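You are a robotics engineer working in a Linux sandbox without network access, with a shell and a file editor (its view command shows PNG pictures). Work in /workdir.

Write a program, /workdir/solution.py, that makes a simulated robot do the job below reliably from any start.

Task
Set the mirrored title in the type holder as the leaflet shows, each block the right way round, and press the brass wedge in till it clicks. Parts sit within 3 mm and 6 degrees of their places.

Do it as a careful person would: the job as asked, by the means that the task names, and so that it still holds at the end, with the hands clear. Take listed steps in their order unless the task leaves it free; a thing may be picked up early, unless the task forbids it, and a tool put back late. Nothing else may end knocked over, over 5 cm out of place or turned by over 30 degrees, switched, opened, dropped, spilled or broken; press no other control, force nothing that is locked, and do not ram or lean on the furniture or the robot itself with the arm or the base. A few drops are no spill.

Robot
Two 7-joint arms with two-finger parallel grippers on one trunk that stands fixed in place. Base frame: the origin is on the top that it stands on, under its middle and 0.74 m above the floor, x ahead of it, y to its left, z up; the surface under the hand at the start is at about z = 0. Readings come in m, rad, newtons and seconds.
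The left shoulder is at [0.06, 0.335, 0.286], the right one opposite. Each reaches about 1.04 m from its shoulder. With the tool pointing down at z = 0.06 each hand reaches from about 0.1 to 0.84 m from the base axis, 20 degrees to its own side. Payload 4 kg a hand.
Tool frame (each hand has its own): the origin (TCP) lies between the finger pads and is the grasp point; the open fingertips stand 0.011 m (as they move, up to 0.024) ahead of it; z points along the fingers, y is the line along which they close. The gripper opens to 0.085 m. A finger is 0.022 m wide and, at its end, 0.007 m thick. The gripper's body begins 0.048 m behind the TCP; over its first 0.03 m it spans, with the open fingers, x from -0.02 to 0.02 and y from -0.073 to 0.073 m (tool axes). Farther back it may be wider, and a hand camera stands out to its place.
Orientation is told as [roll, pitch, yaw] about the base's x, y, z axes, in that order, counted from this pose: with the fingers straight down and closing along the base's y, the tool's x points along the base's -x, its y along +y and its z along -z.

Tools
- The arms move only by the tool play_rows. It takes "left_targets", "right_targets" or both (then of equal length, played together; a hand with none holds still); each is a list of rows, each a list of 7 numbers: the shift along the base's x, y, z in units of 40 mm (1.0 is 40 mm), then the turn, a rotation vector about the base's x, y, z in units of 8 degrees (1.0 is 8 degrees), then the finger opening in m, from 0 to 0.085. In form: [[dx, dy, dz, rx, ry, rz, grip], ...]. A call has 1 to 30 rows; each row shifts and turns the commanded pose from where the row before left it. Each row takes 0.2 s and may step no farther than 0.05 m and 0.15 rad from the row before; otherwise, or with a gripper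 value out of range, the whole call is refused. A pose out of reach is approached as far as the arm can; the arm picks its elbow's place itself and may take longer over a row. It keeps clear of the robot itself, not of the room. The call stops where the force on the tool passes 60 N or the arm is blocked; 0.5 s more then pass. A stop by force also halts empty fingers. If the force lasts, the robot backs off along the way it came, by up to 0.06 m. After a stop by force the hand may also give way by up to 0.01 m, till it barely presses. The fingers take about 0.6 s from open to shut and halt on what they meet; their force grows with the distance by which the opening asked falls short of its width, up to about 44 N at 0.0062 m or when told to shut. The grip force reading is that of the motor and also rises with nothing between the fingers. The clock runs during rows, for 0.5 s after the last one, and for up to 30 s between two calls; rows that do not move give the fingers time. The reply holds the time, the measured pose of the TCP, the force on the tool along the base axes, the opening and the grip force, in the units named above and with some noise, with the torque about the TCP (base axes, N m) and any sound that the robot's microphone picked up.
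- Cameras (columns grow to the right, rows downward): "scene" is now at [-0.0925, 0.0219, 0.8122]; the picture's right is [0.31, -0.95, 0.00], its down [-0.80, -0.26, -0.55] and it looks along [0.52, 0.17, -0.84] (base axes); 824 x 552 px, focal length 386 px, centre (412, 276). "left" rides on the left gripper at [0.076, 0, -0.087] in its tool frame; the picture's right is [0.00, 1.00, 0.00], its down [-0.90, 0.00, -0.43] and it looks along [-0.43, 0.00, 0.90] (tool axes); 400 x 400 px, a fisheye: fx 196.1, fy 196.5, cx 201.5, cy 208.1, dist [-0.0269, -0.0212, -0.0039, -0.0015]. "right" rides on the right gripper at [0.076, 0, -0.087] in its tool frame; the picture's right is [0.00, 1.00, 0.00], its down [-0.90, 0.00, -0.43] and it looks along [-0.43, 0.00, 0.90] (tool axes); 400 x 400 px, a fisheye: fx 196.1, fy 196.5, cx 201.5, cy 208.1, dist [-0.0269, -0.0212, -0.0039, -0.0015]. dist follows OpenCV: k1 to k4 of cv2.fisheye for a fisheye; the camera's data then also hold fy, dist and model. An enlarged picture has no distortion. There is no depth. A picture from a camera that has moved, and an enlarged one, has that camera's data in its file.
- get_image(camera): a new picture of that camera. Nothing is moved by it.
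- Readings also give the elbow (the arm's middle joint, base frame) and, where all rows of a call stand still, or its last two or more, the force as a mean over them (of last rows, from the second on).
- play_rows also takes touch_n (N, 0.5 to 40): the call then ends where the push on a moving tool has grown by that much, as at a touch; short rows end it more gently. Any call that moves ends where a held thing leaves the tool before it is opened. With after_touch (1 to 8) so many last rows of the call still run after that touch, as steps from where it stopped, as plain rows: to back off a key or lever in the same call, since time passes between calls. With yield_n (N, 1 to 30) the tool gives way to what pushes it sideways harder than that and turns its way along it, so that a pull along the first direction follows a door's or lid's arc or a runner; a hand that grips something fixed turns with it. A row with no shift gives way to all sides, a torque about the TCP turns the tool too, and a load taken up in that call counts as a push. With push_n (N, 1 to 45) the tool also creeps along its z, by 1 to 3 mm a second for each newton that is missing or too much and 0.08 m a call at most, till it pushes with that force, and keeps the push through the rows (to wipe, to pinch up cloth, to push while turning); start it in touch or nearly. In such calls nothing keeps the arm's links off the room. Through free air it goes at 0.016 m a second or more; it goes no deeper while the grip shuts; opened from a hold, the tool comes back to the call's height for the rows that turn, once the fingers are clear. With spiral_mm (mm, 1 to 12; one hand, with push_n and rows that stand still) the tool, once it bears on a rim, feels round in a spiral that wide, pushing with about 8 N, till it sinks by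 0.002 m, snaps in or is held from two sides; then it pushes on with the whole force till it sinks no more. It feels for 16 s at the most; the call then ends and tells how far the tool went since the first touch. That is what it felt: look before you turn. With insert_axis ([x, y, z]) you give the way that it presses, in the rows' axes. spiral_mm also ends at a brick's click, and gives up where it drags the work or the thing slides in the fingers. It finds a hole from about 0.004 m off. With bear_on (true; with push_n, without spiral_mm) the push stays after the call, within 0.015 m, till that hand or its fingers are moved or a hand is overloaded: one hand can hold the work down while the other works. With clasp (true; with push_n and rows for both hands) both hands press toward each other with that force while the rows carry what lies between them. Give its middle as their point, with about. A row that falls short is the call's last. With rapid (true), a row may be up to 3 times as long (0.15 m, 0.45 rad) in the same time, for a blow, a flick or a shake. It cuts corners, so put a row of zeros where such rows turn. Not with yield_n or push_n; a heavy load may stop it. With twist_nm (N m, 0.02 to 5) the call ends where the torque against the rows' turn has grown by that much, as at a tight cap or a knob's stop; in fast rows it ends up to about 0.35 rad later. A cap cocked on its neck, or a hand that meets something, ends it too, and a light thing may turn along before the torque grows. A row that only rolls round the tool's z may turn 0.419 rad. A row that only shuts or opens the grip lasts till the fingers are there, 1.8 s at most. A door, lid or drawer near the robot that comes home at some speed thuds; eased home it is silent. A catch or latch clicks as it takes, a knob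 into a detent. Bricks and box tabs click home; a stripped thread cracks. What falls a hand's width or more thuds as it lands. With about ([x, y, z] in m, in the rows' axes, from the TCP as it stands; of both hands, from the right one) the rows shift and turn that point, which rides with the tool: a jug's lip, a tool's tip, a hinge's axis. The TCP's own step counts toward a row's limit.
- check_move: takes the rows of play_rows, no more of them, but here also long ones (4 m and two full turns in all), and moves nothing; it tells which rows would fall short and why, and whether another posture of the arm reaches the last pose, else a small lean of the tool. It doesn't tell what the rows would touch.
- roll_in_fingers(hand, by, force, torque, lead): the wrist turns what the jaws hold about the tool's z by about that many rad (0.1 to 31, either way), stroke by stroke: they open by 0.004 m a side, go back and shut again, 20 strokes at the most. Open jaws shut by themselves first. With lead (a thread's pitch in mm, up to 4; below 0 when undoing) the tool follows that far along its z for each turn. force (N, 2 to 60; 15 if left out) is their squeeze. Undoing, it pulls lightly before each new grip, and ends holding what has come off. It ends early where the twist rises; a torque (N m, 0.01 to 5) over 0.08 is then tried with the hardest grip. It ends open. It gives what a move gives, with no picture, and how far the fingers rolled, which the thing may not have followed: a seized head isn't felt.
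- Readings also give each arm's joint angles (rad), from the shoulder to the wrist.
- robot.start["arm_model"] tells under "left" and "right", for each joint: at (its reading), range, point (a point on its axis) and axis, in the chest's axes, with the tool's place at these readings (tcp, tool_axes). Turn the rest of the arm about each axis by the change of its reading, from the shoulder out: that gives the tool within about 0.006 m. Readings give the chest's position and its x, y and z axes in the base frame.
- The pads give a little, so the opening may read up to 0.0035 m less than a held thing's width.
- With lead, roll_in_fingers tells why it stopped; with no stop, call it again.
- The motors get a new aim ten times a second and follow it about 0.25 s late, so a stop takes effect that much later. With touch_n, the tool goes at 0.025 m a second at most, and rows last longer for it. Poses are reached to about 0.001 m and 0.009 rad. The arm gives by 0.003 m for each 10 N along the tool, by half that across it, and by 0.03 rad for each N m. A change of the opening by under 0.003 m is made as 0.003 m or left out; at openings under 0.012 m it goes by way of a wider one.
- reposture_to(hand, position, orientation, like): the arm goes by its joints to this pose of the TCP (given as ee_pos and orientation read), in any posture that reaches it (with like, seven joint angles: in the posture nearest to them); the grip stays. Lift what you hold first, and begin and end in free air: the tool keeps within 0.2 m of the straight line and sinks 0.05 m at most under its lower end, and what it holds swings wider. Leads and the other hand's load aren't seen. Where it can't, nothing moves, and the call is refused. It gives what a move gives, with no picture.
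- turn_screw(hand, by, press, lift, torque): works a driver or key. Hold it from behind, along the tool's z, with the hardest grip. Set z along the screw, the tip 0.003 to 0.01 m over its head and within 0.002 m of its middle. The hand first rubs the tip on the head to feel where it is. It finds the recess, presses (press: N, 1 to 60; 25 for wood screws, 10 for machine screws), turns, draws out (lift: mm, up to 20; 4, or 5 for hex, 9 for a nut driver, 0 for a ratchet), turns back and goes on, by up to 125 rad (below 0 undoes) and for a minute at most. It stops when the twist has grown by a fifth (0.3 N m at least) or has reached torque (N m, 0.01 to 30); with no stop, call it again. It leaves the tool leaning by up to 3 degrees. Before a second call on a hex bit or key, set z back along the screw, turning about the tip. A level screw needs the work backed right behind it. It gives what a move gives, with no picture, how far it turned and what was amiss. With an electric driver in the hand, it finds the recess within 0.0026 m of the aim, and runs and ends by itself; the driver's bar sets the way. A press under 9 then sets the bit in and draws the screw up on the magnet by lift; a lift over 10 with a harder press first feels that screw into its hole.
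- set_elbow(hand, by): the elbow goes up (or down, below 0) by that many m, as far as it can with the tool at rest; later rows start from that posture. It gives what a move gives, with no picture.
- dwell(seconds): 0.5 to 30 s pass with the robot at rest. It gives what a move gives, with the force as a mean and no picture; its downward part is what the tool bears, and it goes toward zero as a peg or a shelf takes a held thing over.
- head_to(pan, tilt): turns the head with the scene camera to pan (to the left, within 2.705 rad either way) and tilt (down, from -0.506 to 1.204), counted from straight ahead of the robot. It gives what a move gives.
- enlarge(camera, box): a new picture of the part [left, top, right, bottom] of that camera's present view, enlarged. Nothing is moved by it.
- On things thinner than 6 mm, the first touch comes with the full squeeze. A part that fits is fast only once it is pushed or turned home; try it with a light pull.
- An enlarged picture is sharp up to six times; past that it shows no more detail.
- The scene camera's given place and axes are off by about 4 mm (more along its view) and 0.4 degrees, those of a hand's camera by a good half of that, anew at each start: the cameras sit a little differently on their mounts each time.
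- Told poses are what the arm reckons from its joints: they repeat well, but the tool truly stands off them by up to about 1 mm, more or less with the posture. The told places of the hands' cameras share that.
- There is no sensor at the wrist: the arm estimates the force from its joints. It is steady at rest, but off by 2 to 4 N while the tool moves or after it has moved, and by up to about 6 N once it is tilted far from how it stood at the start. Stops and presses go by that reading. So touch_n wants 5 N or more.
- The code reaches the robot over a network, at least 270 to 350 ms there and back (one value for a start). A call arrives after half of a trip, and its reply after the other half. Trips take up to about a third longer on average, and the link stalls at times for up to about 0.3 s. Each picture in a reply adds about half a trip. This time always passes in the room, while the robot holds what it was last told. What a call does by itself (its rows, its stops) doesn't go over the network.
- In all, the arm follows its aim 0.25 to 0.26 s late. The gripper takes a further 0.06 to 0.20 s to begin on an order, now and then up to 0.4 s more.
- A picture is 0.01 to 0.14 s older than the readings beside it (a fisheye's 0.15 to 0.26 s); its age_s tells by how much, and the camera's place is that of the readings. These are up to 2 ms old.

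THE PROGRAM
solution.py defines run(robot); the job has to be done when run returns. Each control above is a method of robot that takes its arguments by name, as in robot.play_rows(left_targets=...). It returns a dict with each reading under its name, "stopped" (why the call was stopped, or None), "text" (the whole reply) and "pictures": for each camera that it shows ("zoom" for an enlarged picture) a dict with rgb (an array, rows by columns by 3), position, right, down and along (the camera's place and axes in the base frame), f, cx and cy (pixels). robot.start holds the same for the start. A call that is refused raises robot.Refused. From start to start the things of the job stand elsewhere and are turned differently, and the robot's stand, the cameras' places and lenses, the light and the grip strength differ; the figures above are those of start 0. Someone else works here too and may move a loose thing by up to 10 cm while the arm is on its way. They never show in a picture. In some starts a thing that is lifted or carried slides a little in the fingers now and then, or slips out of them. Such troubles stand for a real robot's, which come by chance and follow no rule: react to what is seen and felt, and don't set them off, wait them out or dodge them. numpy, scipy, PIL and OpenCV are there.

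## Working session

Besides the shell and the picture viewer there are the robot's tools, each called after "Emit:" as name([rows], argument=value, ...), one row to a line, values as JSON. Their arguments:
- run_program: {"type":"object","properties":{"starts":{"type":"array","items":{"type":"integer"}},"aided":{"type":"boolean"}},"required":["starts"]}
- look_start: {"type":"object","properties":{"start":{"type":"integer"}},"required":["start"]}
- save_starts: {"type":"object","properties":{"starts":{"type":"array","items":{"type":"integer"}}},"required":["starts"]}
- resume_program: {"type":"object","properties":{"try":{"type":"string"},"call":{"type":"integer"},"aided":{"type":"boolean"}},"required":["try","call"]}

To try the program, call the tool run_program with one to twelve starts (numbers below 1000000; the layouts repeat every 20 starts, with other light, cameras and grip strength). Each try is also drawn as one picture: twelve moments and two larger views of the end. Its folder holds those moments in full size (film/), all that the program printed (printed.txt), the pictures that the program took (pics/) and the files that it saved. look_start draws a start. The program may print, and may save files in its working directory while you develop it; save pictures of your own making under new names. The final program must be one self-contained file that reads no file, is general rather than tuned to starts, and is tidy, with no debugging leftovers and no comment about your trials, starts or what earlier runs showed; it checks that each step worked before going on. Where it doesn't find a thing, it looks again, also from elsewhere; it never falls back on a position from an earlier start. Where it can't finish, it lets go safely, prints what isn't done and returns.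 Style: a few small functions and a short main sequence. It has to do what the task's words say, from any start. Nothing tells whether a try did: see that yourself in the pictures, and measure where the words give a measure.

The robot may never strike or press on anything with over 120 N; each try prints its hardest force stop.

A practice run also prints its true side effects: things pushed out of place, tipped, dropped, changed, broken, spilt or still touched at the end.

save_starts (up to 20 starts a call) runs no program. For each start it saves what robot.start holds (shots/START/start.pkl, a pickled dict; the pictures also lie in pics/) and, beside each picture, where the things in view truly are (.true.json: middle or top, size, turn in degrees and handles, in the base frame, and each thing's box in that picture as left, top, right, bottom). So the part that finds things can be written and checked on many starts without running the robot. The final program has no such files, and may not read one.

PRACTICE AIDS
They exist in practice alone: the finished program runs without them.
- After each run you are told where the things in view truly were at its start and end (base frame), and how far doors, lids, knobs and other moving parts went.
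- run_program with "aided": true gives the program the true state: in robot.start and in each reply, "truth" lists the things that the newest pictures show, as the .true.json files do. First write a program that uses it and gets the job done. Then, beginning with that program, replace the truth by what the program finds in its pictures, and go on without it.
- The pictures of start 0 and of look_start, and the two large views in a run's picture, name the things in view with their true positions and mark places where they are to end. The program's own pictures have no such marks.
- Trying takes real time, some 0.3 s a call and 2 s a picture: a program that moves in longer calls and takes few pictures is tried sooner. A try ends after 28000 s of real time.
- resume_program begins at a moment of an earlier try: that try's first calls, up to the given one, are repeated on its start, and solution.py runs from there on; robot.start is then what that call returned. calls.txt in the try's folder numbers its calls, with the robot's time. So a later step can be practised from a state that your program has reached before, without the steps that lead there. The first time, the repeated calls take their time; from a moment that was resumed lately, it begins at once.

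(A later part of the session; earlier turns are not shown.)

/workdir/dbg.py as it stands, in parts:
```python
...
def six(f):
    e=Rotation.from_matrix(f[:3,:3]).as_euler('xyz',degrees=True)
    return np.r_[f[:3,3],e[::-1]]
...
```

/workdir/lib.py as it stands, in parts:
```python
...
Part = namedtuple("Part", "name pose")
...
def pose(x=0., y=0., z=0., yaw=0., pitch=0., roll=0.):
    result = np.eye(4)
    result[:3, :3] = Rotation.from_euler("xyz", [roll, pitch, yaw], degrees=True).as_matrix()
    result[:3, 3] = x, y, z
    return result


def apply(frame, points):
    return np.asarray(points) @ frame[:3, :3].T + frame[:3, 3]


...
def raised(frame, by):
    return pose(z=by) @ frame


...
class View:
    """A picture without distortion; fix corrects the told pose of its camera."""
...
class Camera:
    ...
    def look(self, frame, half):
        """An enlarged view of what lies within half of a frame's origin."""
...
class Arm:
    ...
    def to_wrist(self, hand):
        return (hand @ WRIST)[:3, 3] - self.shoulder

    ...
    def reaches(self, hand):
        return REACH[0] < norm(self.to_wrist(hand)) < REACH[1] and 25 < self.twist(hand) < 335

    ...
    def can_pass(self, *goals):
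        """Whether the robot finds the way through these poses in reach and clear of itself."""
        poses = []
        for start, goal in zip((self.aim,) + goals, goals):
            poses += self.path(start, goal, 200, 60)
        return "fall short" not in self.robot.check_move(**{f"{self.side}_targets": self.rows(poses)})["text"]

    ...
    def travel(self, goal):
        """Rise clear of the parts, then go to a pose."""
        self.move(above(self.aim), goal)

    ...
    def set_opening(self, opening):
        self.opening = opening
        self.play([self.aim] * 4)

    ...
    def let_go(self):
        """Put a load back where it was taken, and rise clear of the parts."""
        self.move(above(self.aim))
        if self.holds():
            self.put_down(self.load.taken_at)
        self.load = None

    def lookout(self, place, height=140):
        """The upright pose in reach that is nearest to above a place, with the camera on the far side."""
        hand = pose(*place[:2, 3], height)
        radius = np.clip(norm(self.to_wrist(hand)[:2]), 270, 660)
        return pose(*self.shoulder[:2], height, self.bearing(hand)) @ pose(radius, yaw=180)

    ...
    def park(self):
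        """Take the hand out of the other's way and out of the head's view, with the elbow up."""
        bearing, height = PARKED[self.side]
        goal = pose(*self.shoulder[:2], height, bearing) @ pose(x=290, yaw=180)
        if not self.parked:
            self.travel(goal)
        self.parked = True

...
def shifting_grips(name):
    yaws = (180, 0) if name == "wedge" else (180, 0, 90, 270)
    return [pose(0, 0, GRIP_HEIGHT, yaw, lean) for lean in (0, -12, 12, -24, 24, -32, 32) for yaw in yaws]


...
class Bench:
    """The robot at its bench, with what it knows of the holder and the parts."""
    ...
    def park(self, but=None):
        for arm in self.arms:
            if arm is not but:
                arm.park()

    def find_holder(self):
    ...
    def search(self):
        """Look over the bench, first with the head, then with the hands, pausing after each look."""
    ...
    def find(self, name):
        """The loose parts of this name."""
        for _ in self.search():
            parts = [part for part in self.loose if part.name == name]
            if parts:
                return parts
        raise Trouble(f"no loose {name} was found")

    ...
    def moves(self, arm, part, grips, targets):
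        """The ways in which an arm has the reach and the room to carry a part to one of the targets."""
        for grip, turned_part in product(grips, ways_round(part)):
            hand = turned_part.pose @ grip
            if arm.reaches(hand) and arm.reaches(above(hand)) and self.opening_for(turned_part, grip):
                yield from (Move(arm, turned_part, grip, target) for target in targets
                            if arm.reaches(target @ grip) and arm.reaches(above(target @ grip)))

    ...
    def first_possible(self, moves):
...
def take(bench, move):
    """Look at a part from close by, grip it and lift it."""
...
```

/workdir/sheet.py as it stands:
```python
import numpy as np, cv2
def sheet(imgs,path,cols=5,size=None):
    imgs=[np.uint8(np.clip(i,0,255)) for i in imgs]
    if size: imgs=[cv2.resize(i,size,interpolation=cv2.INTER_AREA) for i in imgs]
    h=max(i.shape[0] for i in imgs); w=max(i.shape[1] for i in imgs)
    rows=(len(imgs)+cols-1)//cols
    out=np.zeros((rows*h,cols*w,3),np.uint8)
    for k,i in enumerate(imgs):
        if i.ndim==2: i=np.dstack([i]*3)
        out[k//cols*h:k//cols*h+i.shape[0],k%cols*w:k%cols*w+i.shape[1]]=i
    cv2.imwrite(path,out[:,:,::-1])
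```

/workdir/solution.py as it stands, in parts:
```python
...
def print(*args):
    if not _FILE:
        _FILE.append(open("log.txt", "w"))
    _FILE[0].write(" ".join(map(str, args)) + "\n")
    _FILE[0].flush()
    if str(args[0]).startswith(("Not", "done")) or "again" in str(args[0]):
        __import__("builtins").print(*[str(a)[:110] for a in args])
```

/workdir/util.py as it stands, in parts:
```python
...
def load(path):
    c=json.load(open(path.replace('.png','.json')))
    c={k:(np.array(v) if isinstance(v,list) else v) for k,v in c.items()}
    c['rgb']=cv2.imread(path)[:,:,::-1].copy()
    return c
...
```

View /workdir/v/a.png

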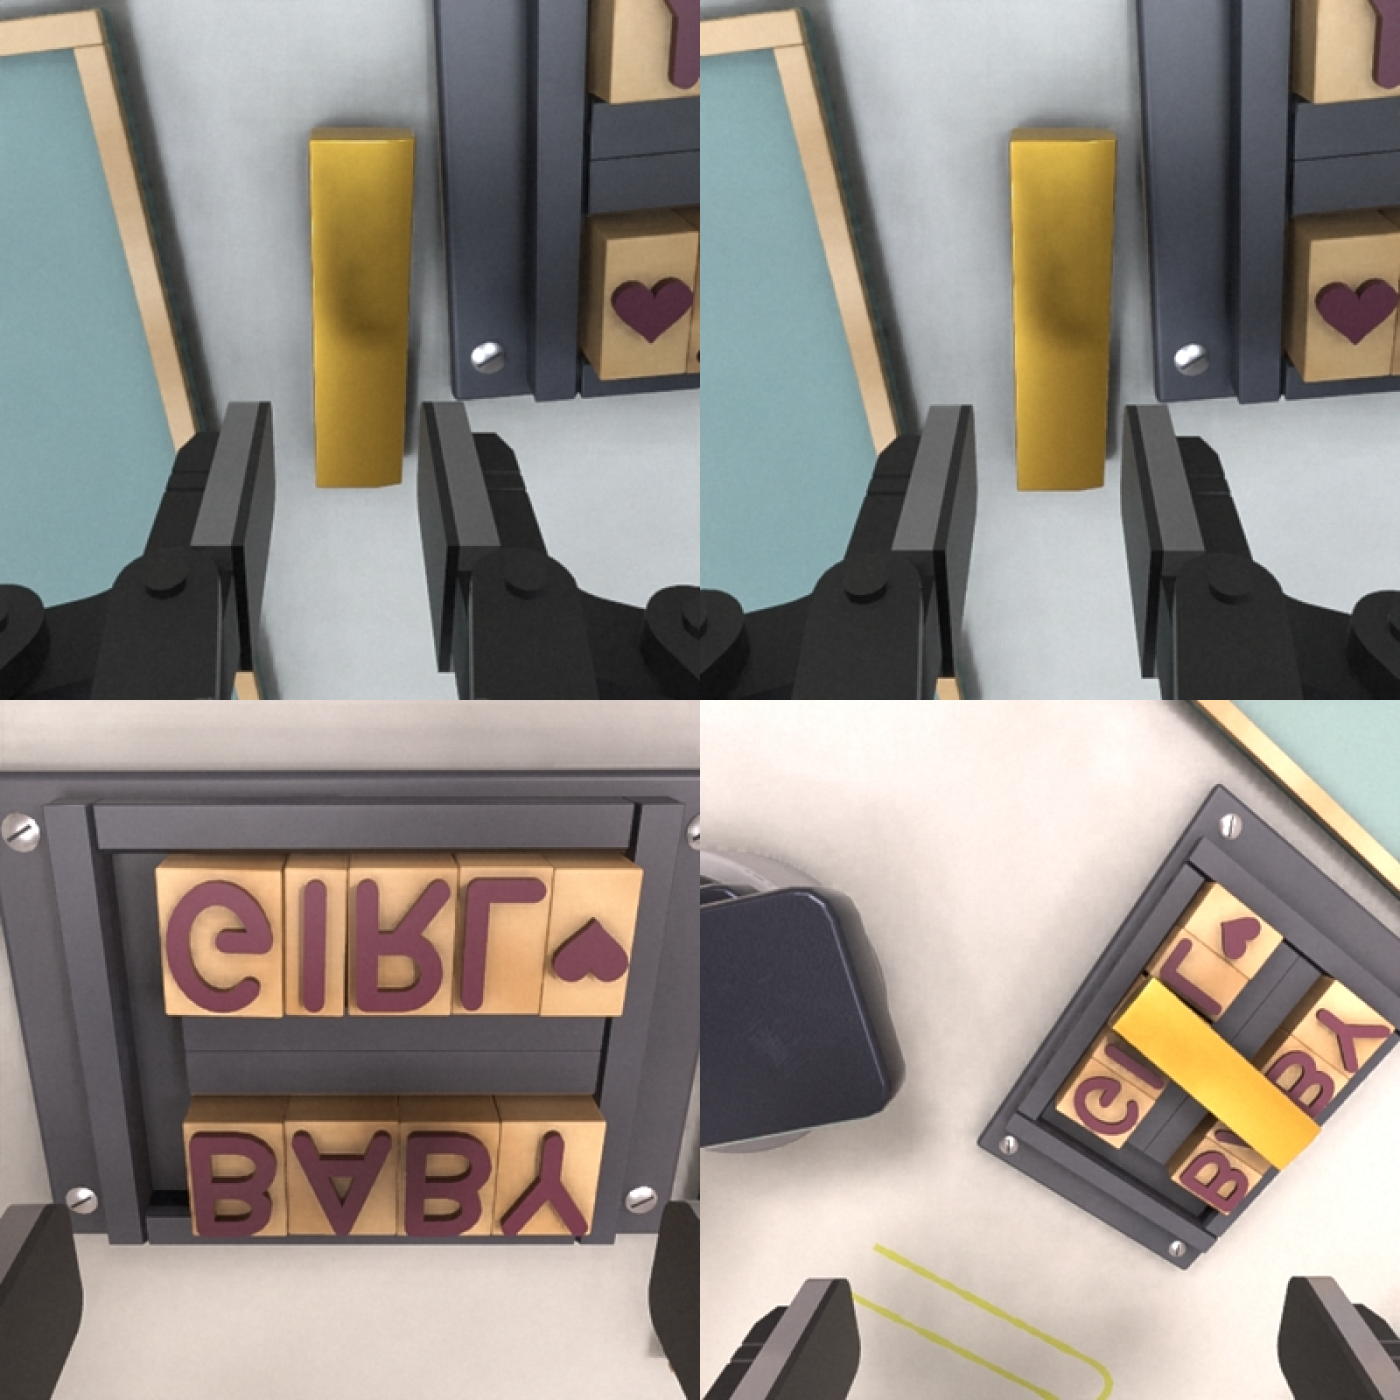

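```bash
cd /workdir && cp lib.py keep_v1.py && cat > topple_data.py <<'EOF'


import pickle
def run(robot):
    bench = Bench(robot)
    bench.find_holder()
    rng = np.random.default_rng(int(abs(bench.holder[0, 3]) * 1000) % 9973)
    arm = bench.setter
    out = []
    for _ in islice(bench.search(), 2):
        pass
    for name in ["wedge", "I", "B", "heart", "G", "Y", "A", "R", "L"]:
        parts = [p for p in bench.loose if p.name == name]
        if not parts:
            continue
        place = bench.holder @ pose(rng.uniform(-230, 40), rng.uniform(-50, 70), 25, rng.uniform(0, 360))
        targets = [place @ pose(yaw=y) for y in range(0, 360, 45)]
        grips = shifting_grips(name)[:4]
        grips = [grips[i] for i in rng.permutation(len(grips))]
        move = bench.first_possible(m for m in bench.moves(arm, parts[0], grips, targets))
        if not move:
            continue
        try:
            take(bench, move)
            hand = raised(move.target @ move.grip, 25)
            hand = hand @ (pose(roll=rng.choice([-35, 35])) if name == "wedge" else pose(pitch=rng.choice([50, 60])))
            if not arm.can_pass(hand):
                arm.let_go(); continue
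            arm.travel(hand)
            arm.set_opening(70); arm.load = None
            arm.move(raised(arm.aim, 50))
        except Trouble as t:
            print(t); arm.load = None
        arm.opening = 85
        views = []
        for yaw in (0, 115, -115):
            hand = arm.lookout(place, 85) @ pose(yaw=yaw) @ pose(x=-30)
            if arm.can_pass(hand):
                arm.travel(hand)
                views.append(arm.camera.look(raised(place, -10), 85))
        r = robot.get_image(camera="right")
        for v in views:
            v.rgb = np.uint8(v.rgb + .5)
        out.append(dict(name=name, place=place, views=[v.__dict__ for v in views], truth=r.get("truth"), holder=bench.holder, loose=[tuple(p) for p in bench.loose]))
    bench.park()
    pickle.dump(out, open("topple.pkl", "wb"))
EOF
cat lib.py topple_data.py > solution.py
```

```text
(no output)
```

Emit:
run_program(starts=[4,7,14,19], aided=true)

```text
start 4: the program ran to its end; ended at 398 s after 191 calls; force stops 0; side effects: none; picture: runs/014_start4/film.png
truly, at the start (base frame, m): type block middle [0.37, 0.076, 0.018], turned 27.0 degrees; type block middle [0.47, 0.086, 0.018], turned -138.0 degrees; type block middle [0.465, 0.172, 0.018], turned -136.0 degrees; type block middle [0.338, 0.134, 0.018], turned -136.0 degrees; type block middle [0.407, 0.141, 0.018], turned 47.0 degrees; type block middle [0.372, 0.285, 0.012], turned -39.0 degrees; type block middle [0.378, 0.199, 0.018], turned -78.0 degrees; type block middle [0.429, 0.044, 0.018], turned -133.0 degrees; type block middle [0.55, 0.226, 0.012], turned 169.0 degrees; locking wedge middle [0.344, 0.049, 0.017], turned -134.0 degrees; leaflet middle [0.618, 0.004, 0.133], turned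 -135.0 degrees; type board middle [0.41, 0.116, 0.005], turned -134.0 degrees; leaflet middle [0.314, -0.3, 0.133], turned -135.0 degrees
truly, at the end (base frame, m): type block middle [0.352, 0.062, 0.018], turned 126.0 degrees; type block middle [0.274, 0.035, 0.015], turned 46.0 degrees; type block middle [0.289, 0.015, 0.018], turned 49.0 degrees; type block middle [0.338, 0.134, 0.018], turned -136.0 degrees; type block middle [0.202, 0.005, 0.023], turned 135.0 degrees; type block middle [0.372, 0.285, 0.012], turned -40.0 degrees; type block middle [0.345, 0.101, 0.018], turned 119.0 degrees; type block middle [0.247, 0.071, 0.012], turned -101.0 degrees; type block middle [0.55, 0.226, 0.012], turned 169.0 degrees; locking wedge middle [0.335, 0.034, 0.014], turned -134.0 degrees; leaflet middle [0.314, -0.3, 0.133], turned -135.0 degrees
right [201.9 -25.4  -0. ] -135.22 [-0.2 -0.1 -3.2]
stopped in row 10 (right hand): the held thing left the tool; the commanded pose is now the measured one
   again [ 0.7 -2.4  1.1]
   again [ 2.1 -0.5 -0.7]
   again [-12.2  35.1   0.4]
   again [-12.1  35.3  -0.7]
   again [-13.   35.    0.1]
the right hand does not get there

start 7: the program ran to its end; ended at 329 s after 160 calls; force stops 0; side effects: none; picture: runs/014_start7/film.png
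truly, at the start (base frame, m): type block middle [0.383, 0.108, 0.018], turned 93.0 degrees; type block middle [0.456, 0.145, 0.018], turned -134.0 degrees; type block middle [0.444, 0.231, 0.018], turned -132.0 degrees; type block middle [0.36, 0.174, 0.018], turned -104.0 degrees; type block middle [0.407, 0.186, 0.018], turned -126.0 degrees; type block middle [0.418, 0.29, 0.018], turned 43.0 degrees; type block middle [0.358, 0.228, 0.018], turned 51.0 degrees; type block middle [0.425, 0.071, 0.018], turned -52.0 degrees; type block middle [0.528, 0.312, 0.012], turned 49.0 degrees; locking wedge middle [0.333, 0.099, 0.017], turned -130.0 degrees; leaflet middle [0.349, -0.264, 0.133], turned -135.0 degrees; leaflet middle [0.649, 0.054, 0.133], turned -132.0 degrees; type board middle [0.394, 0.171, 0.005], turned -130.0 degrees; tie ribbon middle [0.119, -0.113, 0.001]
truly, at the end (base frame, m): type block middle [0.383, 0.108, 0.018], turned 95.0 degrees; type block middle [0.393, 0.086, 0.017], turned -117.0 degrees; type block middle [0.427, 0.145, 0.019], turned 32.0 degrees; type block middle [0.36, 0.174, 0.018], turned -104.0 degrees; type block middle [0.407, 0.188, 0.018], turned -126.0 degrees; type block middle [0.418, 0.29, 0.018], turned 43.0 degrees; type block middle [0.272, 0.156, 0.017], turned -140.0 degrees; type block middle [0.239, 0.049, 0.019], turned -45.0 degrees; type block middle [0.528, 0.312, 0.012], turned 49.0 degrees; locking wedge middle [0.317, 0.103, 0.012], turned -136.0 degrees; leaflet middle [0.349, -0.264, 0.133], turned -135.0 degrees
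right [237.2  10.7   0. ] -135.17 [ 2.3 -5.6  2.2]
   again [-1.1  1.9 -0.1]
the fingers met something above Y
   again [-1.2 -1.6 -0.8]
stopped in row 22 (right hand): the arm was blocked (upper arm on something outside); the commanded pose is now the measured one
   again [ 2.6 -2.3 -1.8]
stopped in row 24 (right hand): the arm was blocked (upper arm on something outside); the commanded pose is now the measured one
   again [-1.6 -0.2  1.3]

start 14: the program ran to its end; ended at 431 s after 211 calls; force stops 0; side effects: none; picture: runs/014_start14/film.png
truly, at the start (base frame, m): type block middle [0.286, 0.111, 0.018], turned 49.0 degrees; type block middle [0.372, 0.109, 0.018], turned -138.0 degrees; type block middle [0.366, 0.195, 0.018], turned -136.0 degrees; type block middle [0.24, 0.155, 0.018], turned -136.0 degrees; type block middle [0.326, 0.153, 0.018], turned -130.0 degrees; type block middle [0.504, 0.201, 0.012], turned -133.0 degrees; type block middle [0.28, 0.197, 0.018], turned 47.0 degrees; type block middle [0.323, 0.07, 0.018], turned -23.0 degrees; type block middle [0.491, 0.098, 0.012], turned 159.0 degrees; locking wedge middle [0.247, 0.07, 0.017], turned -134.0 degrees; leaflet middle [0.582, -0.031, 0.133], turned -135.0 degrees; type board middle [0.312, 0.138, 0.005], turned -134.0 degrees; leaflet middle [0.278, -0.335, 0.133], turned -135.0 degrees
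truly, at the end (base frame, m): type block middle [0.246, 0.01, 0.012], turned -89.0 degrees; type block middle [0.372, 0.109, 0.018], turned -137.0 degrees; type block middle [0.219, 0.033, 0.015], turned -39.0 degrees; type block middle [0.24, 0.155, 0.018], turned -136.0 degrees; type block middle [0.299, 0.029, 0.018], turned 94.0 degrees; type block middle [0.264, 0.088, 0.015], turned -150.0 degrees; type block middle [0.289, 0.17, 0.017], turned -139.0 degrees; type block middle [0.155, -0.025, 0.02], turned 135.0 degrees; type block middle [0.354, -0.062, 0.012], turned 52.0 degrees; locking wedge middle [0.185, -0.058, 0.024], turned -113.0 degrees; leaflet middle [0.278, -0.335, 0.133], turned -135.0 degrees
right [165.8 -60.6  -0. ] -135.2 [-0.6 -1.   1.6]
   again [  1.1   1.4 -47.7]
   again [  1.5   2.3 -34.7]
   again [  1.3   2.2 -27.6]
the right hand does not get there
stopped in row 16 (right hand): the arm was blocked (upper arm on something outside); the commanded pose is now the measured one
   again [ 1.5 -1.1 -1.1]
stopped in row 16 (right hand): the arm was blocked (upper arm on something outside); the commanded pose is now the measured one

start 19: the program ran to its end; ended at 383 s after 188 calls; force stops 0; side effects: none; picture: runs/014_start19/film.png
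truly, at the start (base frame, m): type block middle [0.264, 0.104, 0.018], turned 57.0 degrees; type block middle [0.35, 0.112, 0.018], turned -130.0 degrees; type block middle [0.333, 0.197, 0.018], turned -128.0 degrees; type block middle [0.213, 0.142, 0.018], turned -128.0 degrees; type block middle [0.299, 0.15, 0.018], turned -122.0 degrees; type block middle [0.421, 0.278, 0.012], turned 139.0 degrees; type block middle [0.247, 0.189, 0.018], turned 55.0 degrees; type block middle [0.306, 0.042, 0.018], turned -132.0 degrees; type block middle [0.516, 0.127, 0.012], turned 118.0 degrees; locking wedge middle [0.231, 0.059, 0.017], turned -126.0 degrees; leaflet middle [0.587, -0.015, 0.133], turned -135.0 degrees; type board middle [0.287, 0.134, 0.005], turned -126.0 degrees; leaflet middle [0.278, -0.335, 0.133], turned -135.0 degrees; tie ribbon middle [0.048, -0.183, 0.001]
truly, at the end (base frame, m): type block middle [0.188, -0.019, 0.03], turned 159.0 degrees; type block middle [0.376, 0.123, 0.018], turned -171.0 degrees; type block middle [0.218, 0.144, 0.021], turned -92.0 degrees; type block middle [0.319, 0.041, 0.017], turned -67.0 degrees; type block middle [0.248, 0.026, 0.017], turned -127.0 degrees; type block middle [0.421, 0.278, 0.012], turned 139.0 degrees; type block middle [0.248, 0.189, 0.018], turned 54.0 degrees; type block middle [0.264, -0.035, 0.012], turned 45.0 degrees; type block middle [0.15, -0.036, 0.02], turned 136.0 degrees; locking wedge middle [0.329, 0.082, 0.014], turned 152.0 degrees; leaflet middle [0.278, -0.335, 0.133], turned -135.0 degrees
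right [166.4 -59.5   0. ] -135.32 [ 4.2 -2.1 -3.3]
   again [ -0.1   0.5 -16.6]
   again [  0.2  -0.5 -16.7]
   again [  0.2  -0.5 -16.7]
the right hand does not get there
stopped in row 10 (right hand): the arm was blocked (upper arm on something outside); the commanded pose is now the measured one
```

```bash
cd /workdir && cat >> dbg.py <<'EOF'
def topples(run):
    out=pickle.load(open(f'/workdir/runs/{run}/topple.pkl','rb'))
    for o in out:
        vs=[]
        for d in o['views']:
            v=View.__new__(View); v.__dict__.update(d); v.rgb=np.float32(v.rgb); vs.append(v)
        o['views']=vs; o['loose']=[Part(*p) for p in o['loose']]
    return out
EOF
python - <<'EOF'
from dbg import *
ims=[]
for r in ('014_start4','014_start7','014_start14','014_start19'):
    T=topples(r); print(r,[(t['name'],len(t['views'])) for t in T], T[0]['views'][0].rgb.shape, [x for x in T[0]['truth'] if 'wedge' in x['name']] if T[0]['truth'] else None)
    ims+=[v.rgb for v in T[0]['views']]
sheet(ims,'v/a.png',3,(500,500))
EOF
```

```text
014_start4 [('wedge', 3), ('I', 3), ('B', 3), ('heart', 3), ('Y', 3), ('A', 3), ('R', 3)] (400, 400, 3) [{'name': 'locking wedge', 'centre': [0.334, 0.034, 0.014], 'size': [0.012, 0.084, 0.021], 'yaw': -134.0, 'tilt': 76, 'foot_top_z': [0.005, 0.024]}]
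014_start7 [('wedge', 3), ('I', 3), ('B', 3), ('Y', 3), ('A', 3), ('R', 3)] (400, 400, 3) [{'name': 'locking wedge', 'centre': [0.317, 0.103, 0.012], 'size': [0.012, 0.084, 0.021], 'yaw': -137.0, 'tilt': 90, 'foot_top_z': [0.006, 0.018]}]
014_start14 [('wedge', 3), ('I', 3), ('heart', 3), ('G', 3), ('Y', 3), ('A', 3), ('R', 3), ('L', 3)] (400, 400, 3) [{'name': 'locking wedge', 'centre': [0.185, -0.058, 0.024], 'size': [0.012, 0.084, 0.021], 'yaw': -119.0, 'tilt': 90, 'foot_top_z': [0.018, 0.03]}]
014_start19 [('wedge', 3), ('I', 3), ('B', 3), ('heart', 3), ('G', 3), ('Y', 3), ('A', 3)] (400, 400, 3) [{'name': 'locking wedge', 'centre': [0.329, 0.082, 0.014], 'size': [0.012, 0.084, 0.021], 'yaw': 152.0, 'tilt': 90, 'foot_top_z': [0.006, 0.022]}]
```

View /workdir/v/a.png

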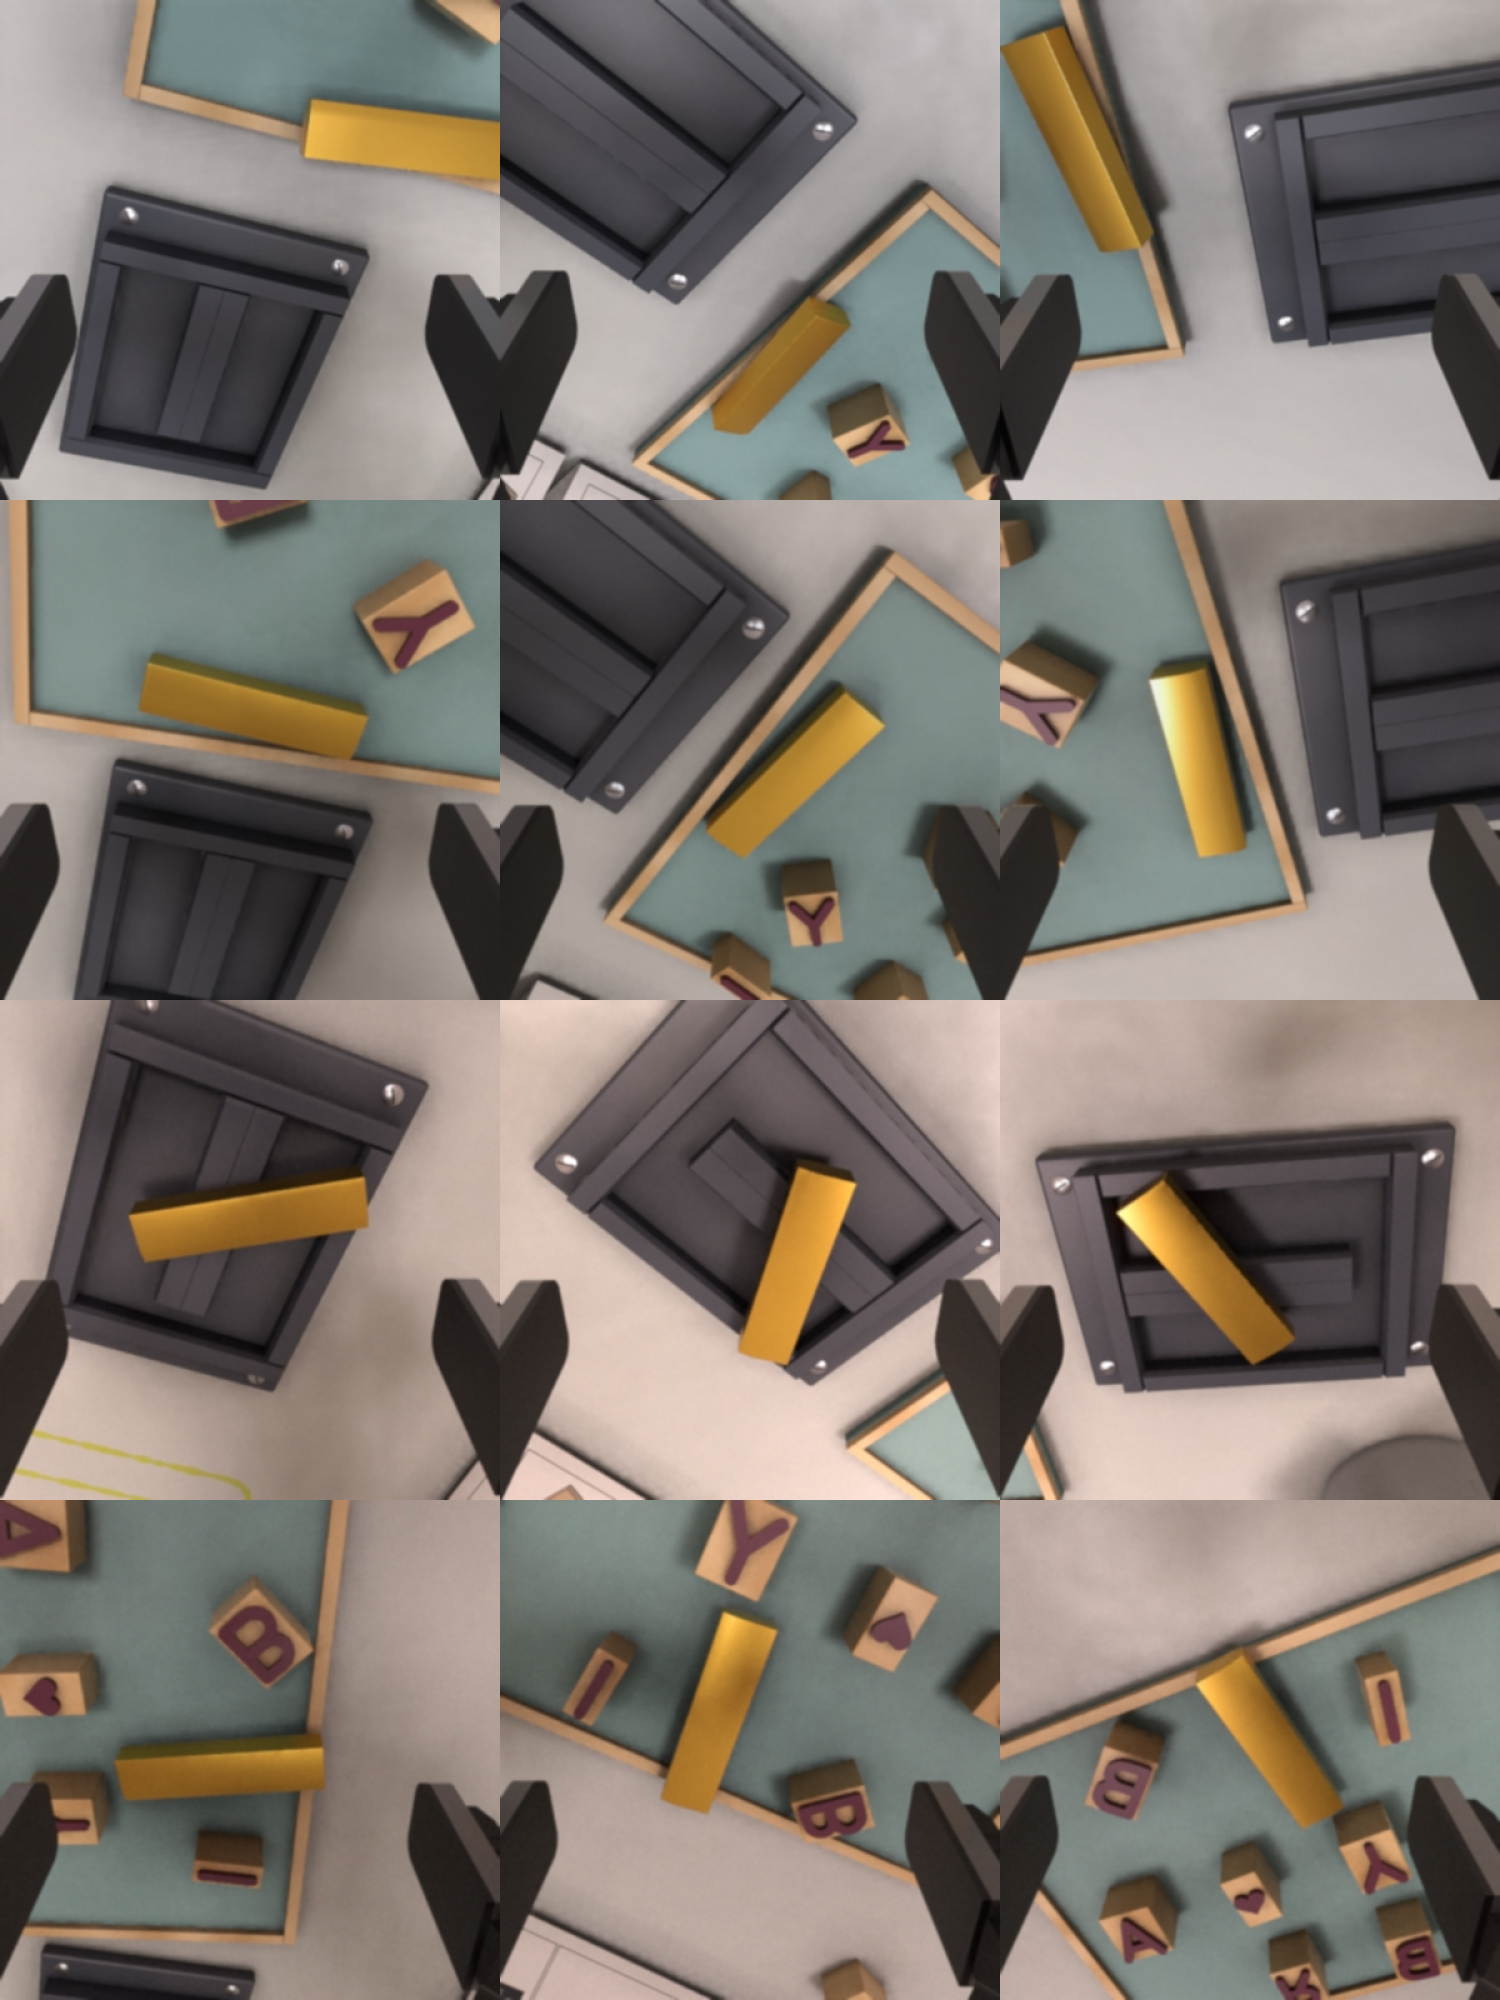

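View /workdir/runs/014_start14/film.png

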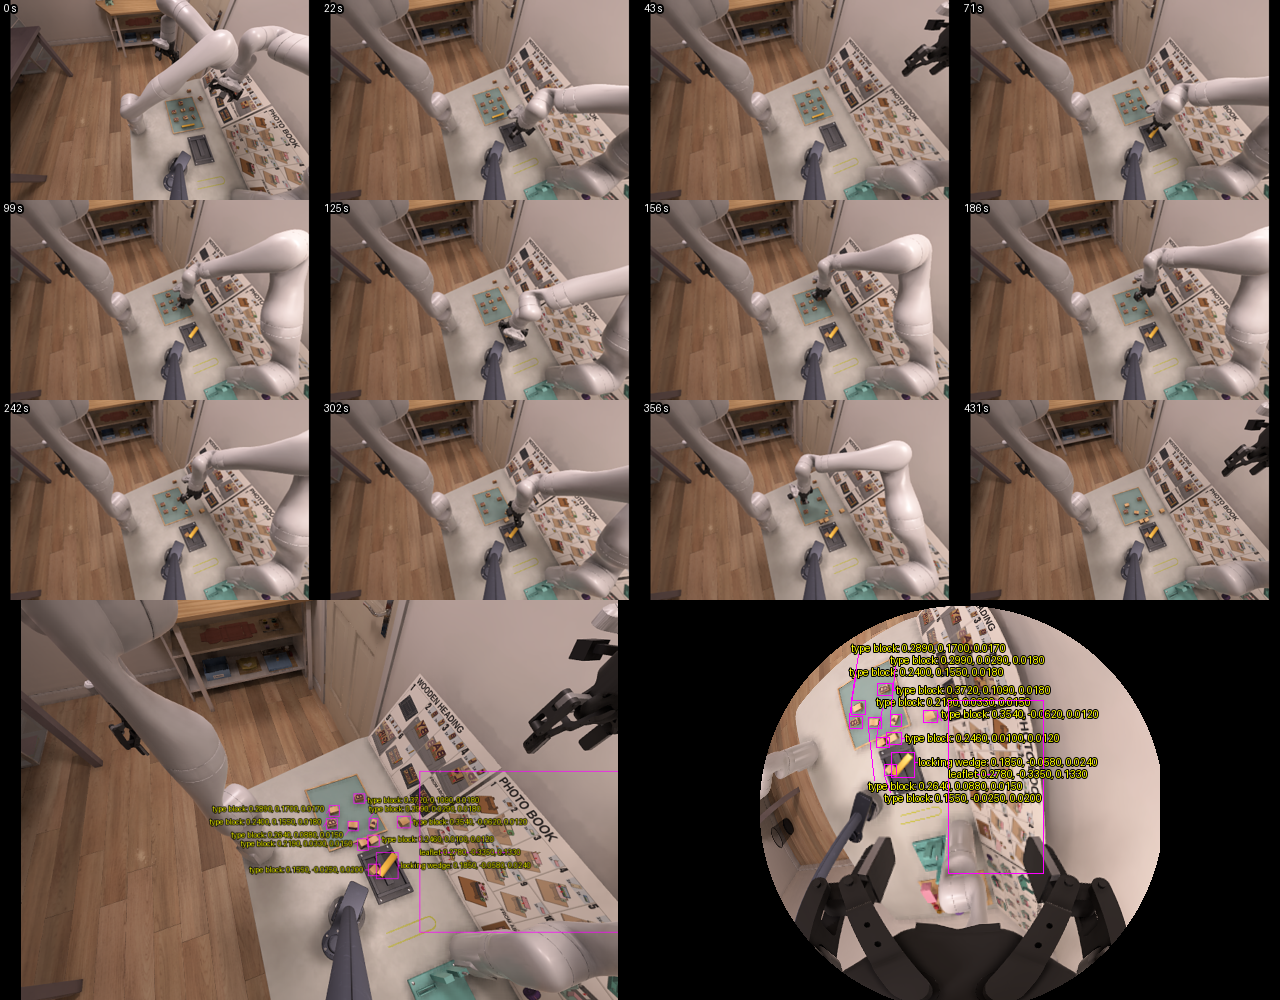

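```bash
cd /workdir && cat > explore2.py <<'EOF'


import pickle
def run(robot):
    bench = Bench(robot)
    bench.find_holder()
    arm = bench.setter
    wedge, = bench.find("wedge")
    out = []
    arm.opening = 85
    for grip in (pose(0, 0, 45, 180), pose(0, 0, 45, 0), pose(30, 0, 45, 180), pose(-30, 0, 45, 0), pose(60, 0, 45, 180), pose(-60, 0, 45, 0), pose(0, 0, 45, 90), pose(0, 0, 45, -90)):
        hand = wedge.pose @ grip
        if arm.reaches(hand) and arm.can_pass(hand):
            arm.travel(hand)
            out.append(arm.camera.look(raised(wedge.pose, 10), 55).__dict__)
            for end in (-42, 42):
                out.append(arm.camera.look(wedge.pose @ pose(end, 0, 10), 20).__dict__)
    pickle.dump((out, wedge.pose), open("wedge.pkl", "wb"))
    for radius in (430, 560):
        base = pose(60, -330, 110, 62) @ pose(radius)
        for lean, direction in [(30, d) for d in range(0, 360, 45)] + [(45, d) for d in (135, 180, 225, 0)] + [(60, d) for d in (160, 180, 200)]:
            hand = base @ pose(yaw=direction) @ pose(pitch=lean) @ pose(yaw=180 - direction)
            arm.travel(base @ pose(yaw=180))
            if not (arm.reaches(hand) and arm.can_pass(hand)):
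                print(radius, lean, direction, "no", round(norm(arm.to_wrist(hand))))
                continue
            try:
                arm.move(hand)
            except Trouble as t:
                print(t)
            r = robot.dwell(seconds=.5)
            e = 1000 * np.array(r["right_elbow"])
            print(radius, lean, direction, np.round(apply(inv(bench.holder), e)), np.round(np.degrees(r["right_joint angles"])))
    bench.park()
EOF
cat lib.py explore2.py > solution.py
```

```text
(no output)
```

Emit:
run_program(starts=[14])

```text
start 14: the program ran to its end; ended at 311 s after 157 calls; force stops 0; side effects: none; picture: runs/015_start14/film.png
truly, at the start (base frame, m): type block middle [0.286, 0.111, 0.018], turned 49.0 degrees; type block middle [0.372, 0.109, 0.018], turned -138.0 degrees; type block middle [0.366, 0.195, 0.018], turned -136.0 degrees; type block middle [0.24, 0.155, 0.018], turned -136.0 degrees; type block middle [0.326, 0.153, 0.018], turned -130.0 degrees; type block middle [0.504, 0.201, 0.012], turned -133.0 degrees; type block middle [0.28, 0.197, 0.018], turned 47.0 degrees; type block middle [0.323, 0.07, 0.018], turned -23.0 degrees; type block middle [0.491, 0.098, 0.012], turned 159.0 degrees; locking wedge middle [0.247, 0.07, 0.017], turned -134.0 degrees; leaflet middle [0.582, -0.031, 0.133], turned -135.0 degrees; type board middle [0.312, 0.138, 0.005], turned -134.0 degrees; leaflet middle [0.278, -0.335, 0.133], turned -135.0 degrees
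truly, at the end (base frame, m): type block middle [0.286, 0.111, 0.018], turned 49.0 degrees; type block middle [0.372, 0.109, 0.018], turned -138.0 degrees; type block middle [0.366, 0.195, 0.018], turned -136.0 degrees; type block middle [0.24, 0.155, 0.018], turned -136.0 degrees; type block middle [0.326, 0.153, 0.018], turned -130.0 degrees; type block middle [0.504, 0.201, 0.012], turned -133.0 degrees; type block middle [0.28, 0.197, 0.018], turned 47.0 degrees; type block middle [0.323, 0.07, 0.018], turned -23.0 degrees; type block middle [0.491, 0.098, 0.012], turned 159.0 degrees; locking wedge middle [0.247, 0.07, 0.017], turned -134.0 degrees; leaflet middle [0.278, -0.335, 0.133], turned -135.0 degrees
right [166.1 -60.7   0. ] -135.19 [ 0.3 -1.   1.5]
430 30 0 [-56.  58. 551.] [ 56.  51. -12.  69.   7.  91.  -6.]
430 30 45 [-10. -12. 577.] [ 71.  46.  -6.  79.  19.  82. -21.]
430 30 90 [ 73. -34. 628.] [ 84.  36.   2. 101.  32.  59. -41.]
430 30 135 [149. -16. 668.] [ 95.  25.  17. 126.  51.  25. -64.]
430 30 180 [138.  76. 685.] [ 65.  18.   4. 137.  16.  -6. -16.]
430 30 225 [ 92. 256. 643.] [  8.  33. -45. 124. -12.  17.  28.]
430 30 270 [ 23. 229. 611.] [ 21.  40. -30. 100. -12.  53.  23.]
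430 30 315 [-44. 154. 569.] [ 39.  48. -20.  78.  -3.  80.   8.]
430 45 135 [ 195. -114.  631.] [ 119.   34.   34.  132.   79.   25. -105.]
430 45 180 no 203
stopped in row 15 (right hand): the arm was blocked (upper arm on something outside); the commanded pose is now the measured one
430 45 225 [ 92. 324. 608.] [ -3.  41. -55. 128. -16.  10.  39.]
430 45 0 [-103.   31.  470.] [ 59.  64.  -9.  50.   6. 111.  -4.]
430 60 160 no 187
430 60 180 no 141
430 60 200 no 187
560 30 0 no 735
560 30 45 [-76. -50. 466.] [ 72.  65.  -1.  38.  19. 102. -10.]
560 30 90 [  7. -66. 563.] [ 81.  49.   5.  73.  27.  69. -28.]
560 30 135 [ 76. -41. 627.] [ 86.  36.  14. 102.  34.  32. -41.]
560 30 180 [ 62.  72. 652.] [ 59.  30.  -4. 114.  14.   6. -13.]
560 30 225 [ 12. 214. 607.] [ 25.  41. -34. 101.  -8.  27.  20.]
560 30 270 [-54. 191. 549.] [ 33.  52. -26.  72. -10.  66.  16.]
560 30 315 [-118.  104.  459.] [ 47.  66. -17.  37.  -4. 102.   4.]
560 45 135 [ 138. -148.  588.] [110.  43.  38. 111.  50.  21. -69.]
560 45 180 [ 60.  30. 643.] [ 69.  32.  10. 129.  10. -26. -12.]
560 45 225 [ 14. 320. 555.] [  7.  51. -50. 109. -18.  14.  41.]
560 45 0 no 798
560 60 160 [ 104. -153.  566.] [105.  48.  34. 135. -24. -45.  -4.]
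560 60 180 [-38. 116. 578.] [ 46.  46. -21. 139.  -8. -65.  17.]
stopped in row 14 (right hand): the arm was blocked (upper arm on something outside); the commanded pose is now the measured one
560 60 200 [  0. 313. 547.] [ 10.  52. -54. 129.  -8. -28.  37.]
```

```bash
cd /workdir && python - <<'EOF'
from dbg import *
out,wp=pickle.load(open('runs/015_start14/wedge.pkl','rb'))
print(len(out),six(wp))
sheet([o['rgb']*1.2 for o in out[:18]],'v/a.png',6,(300,300))
EOF
```

```text
21 [248.4   69.69   4.51 -43.85  -0.22   0.01]
```

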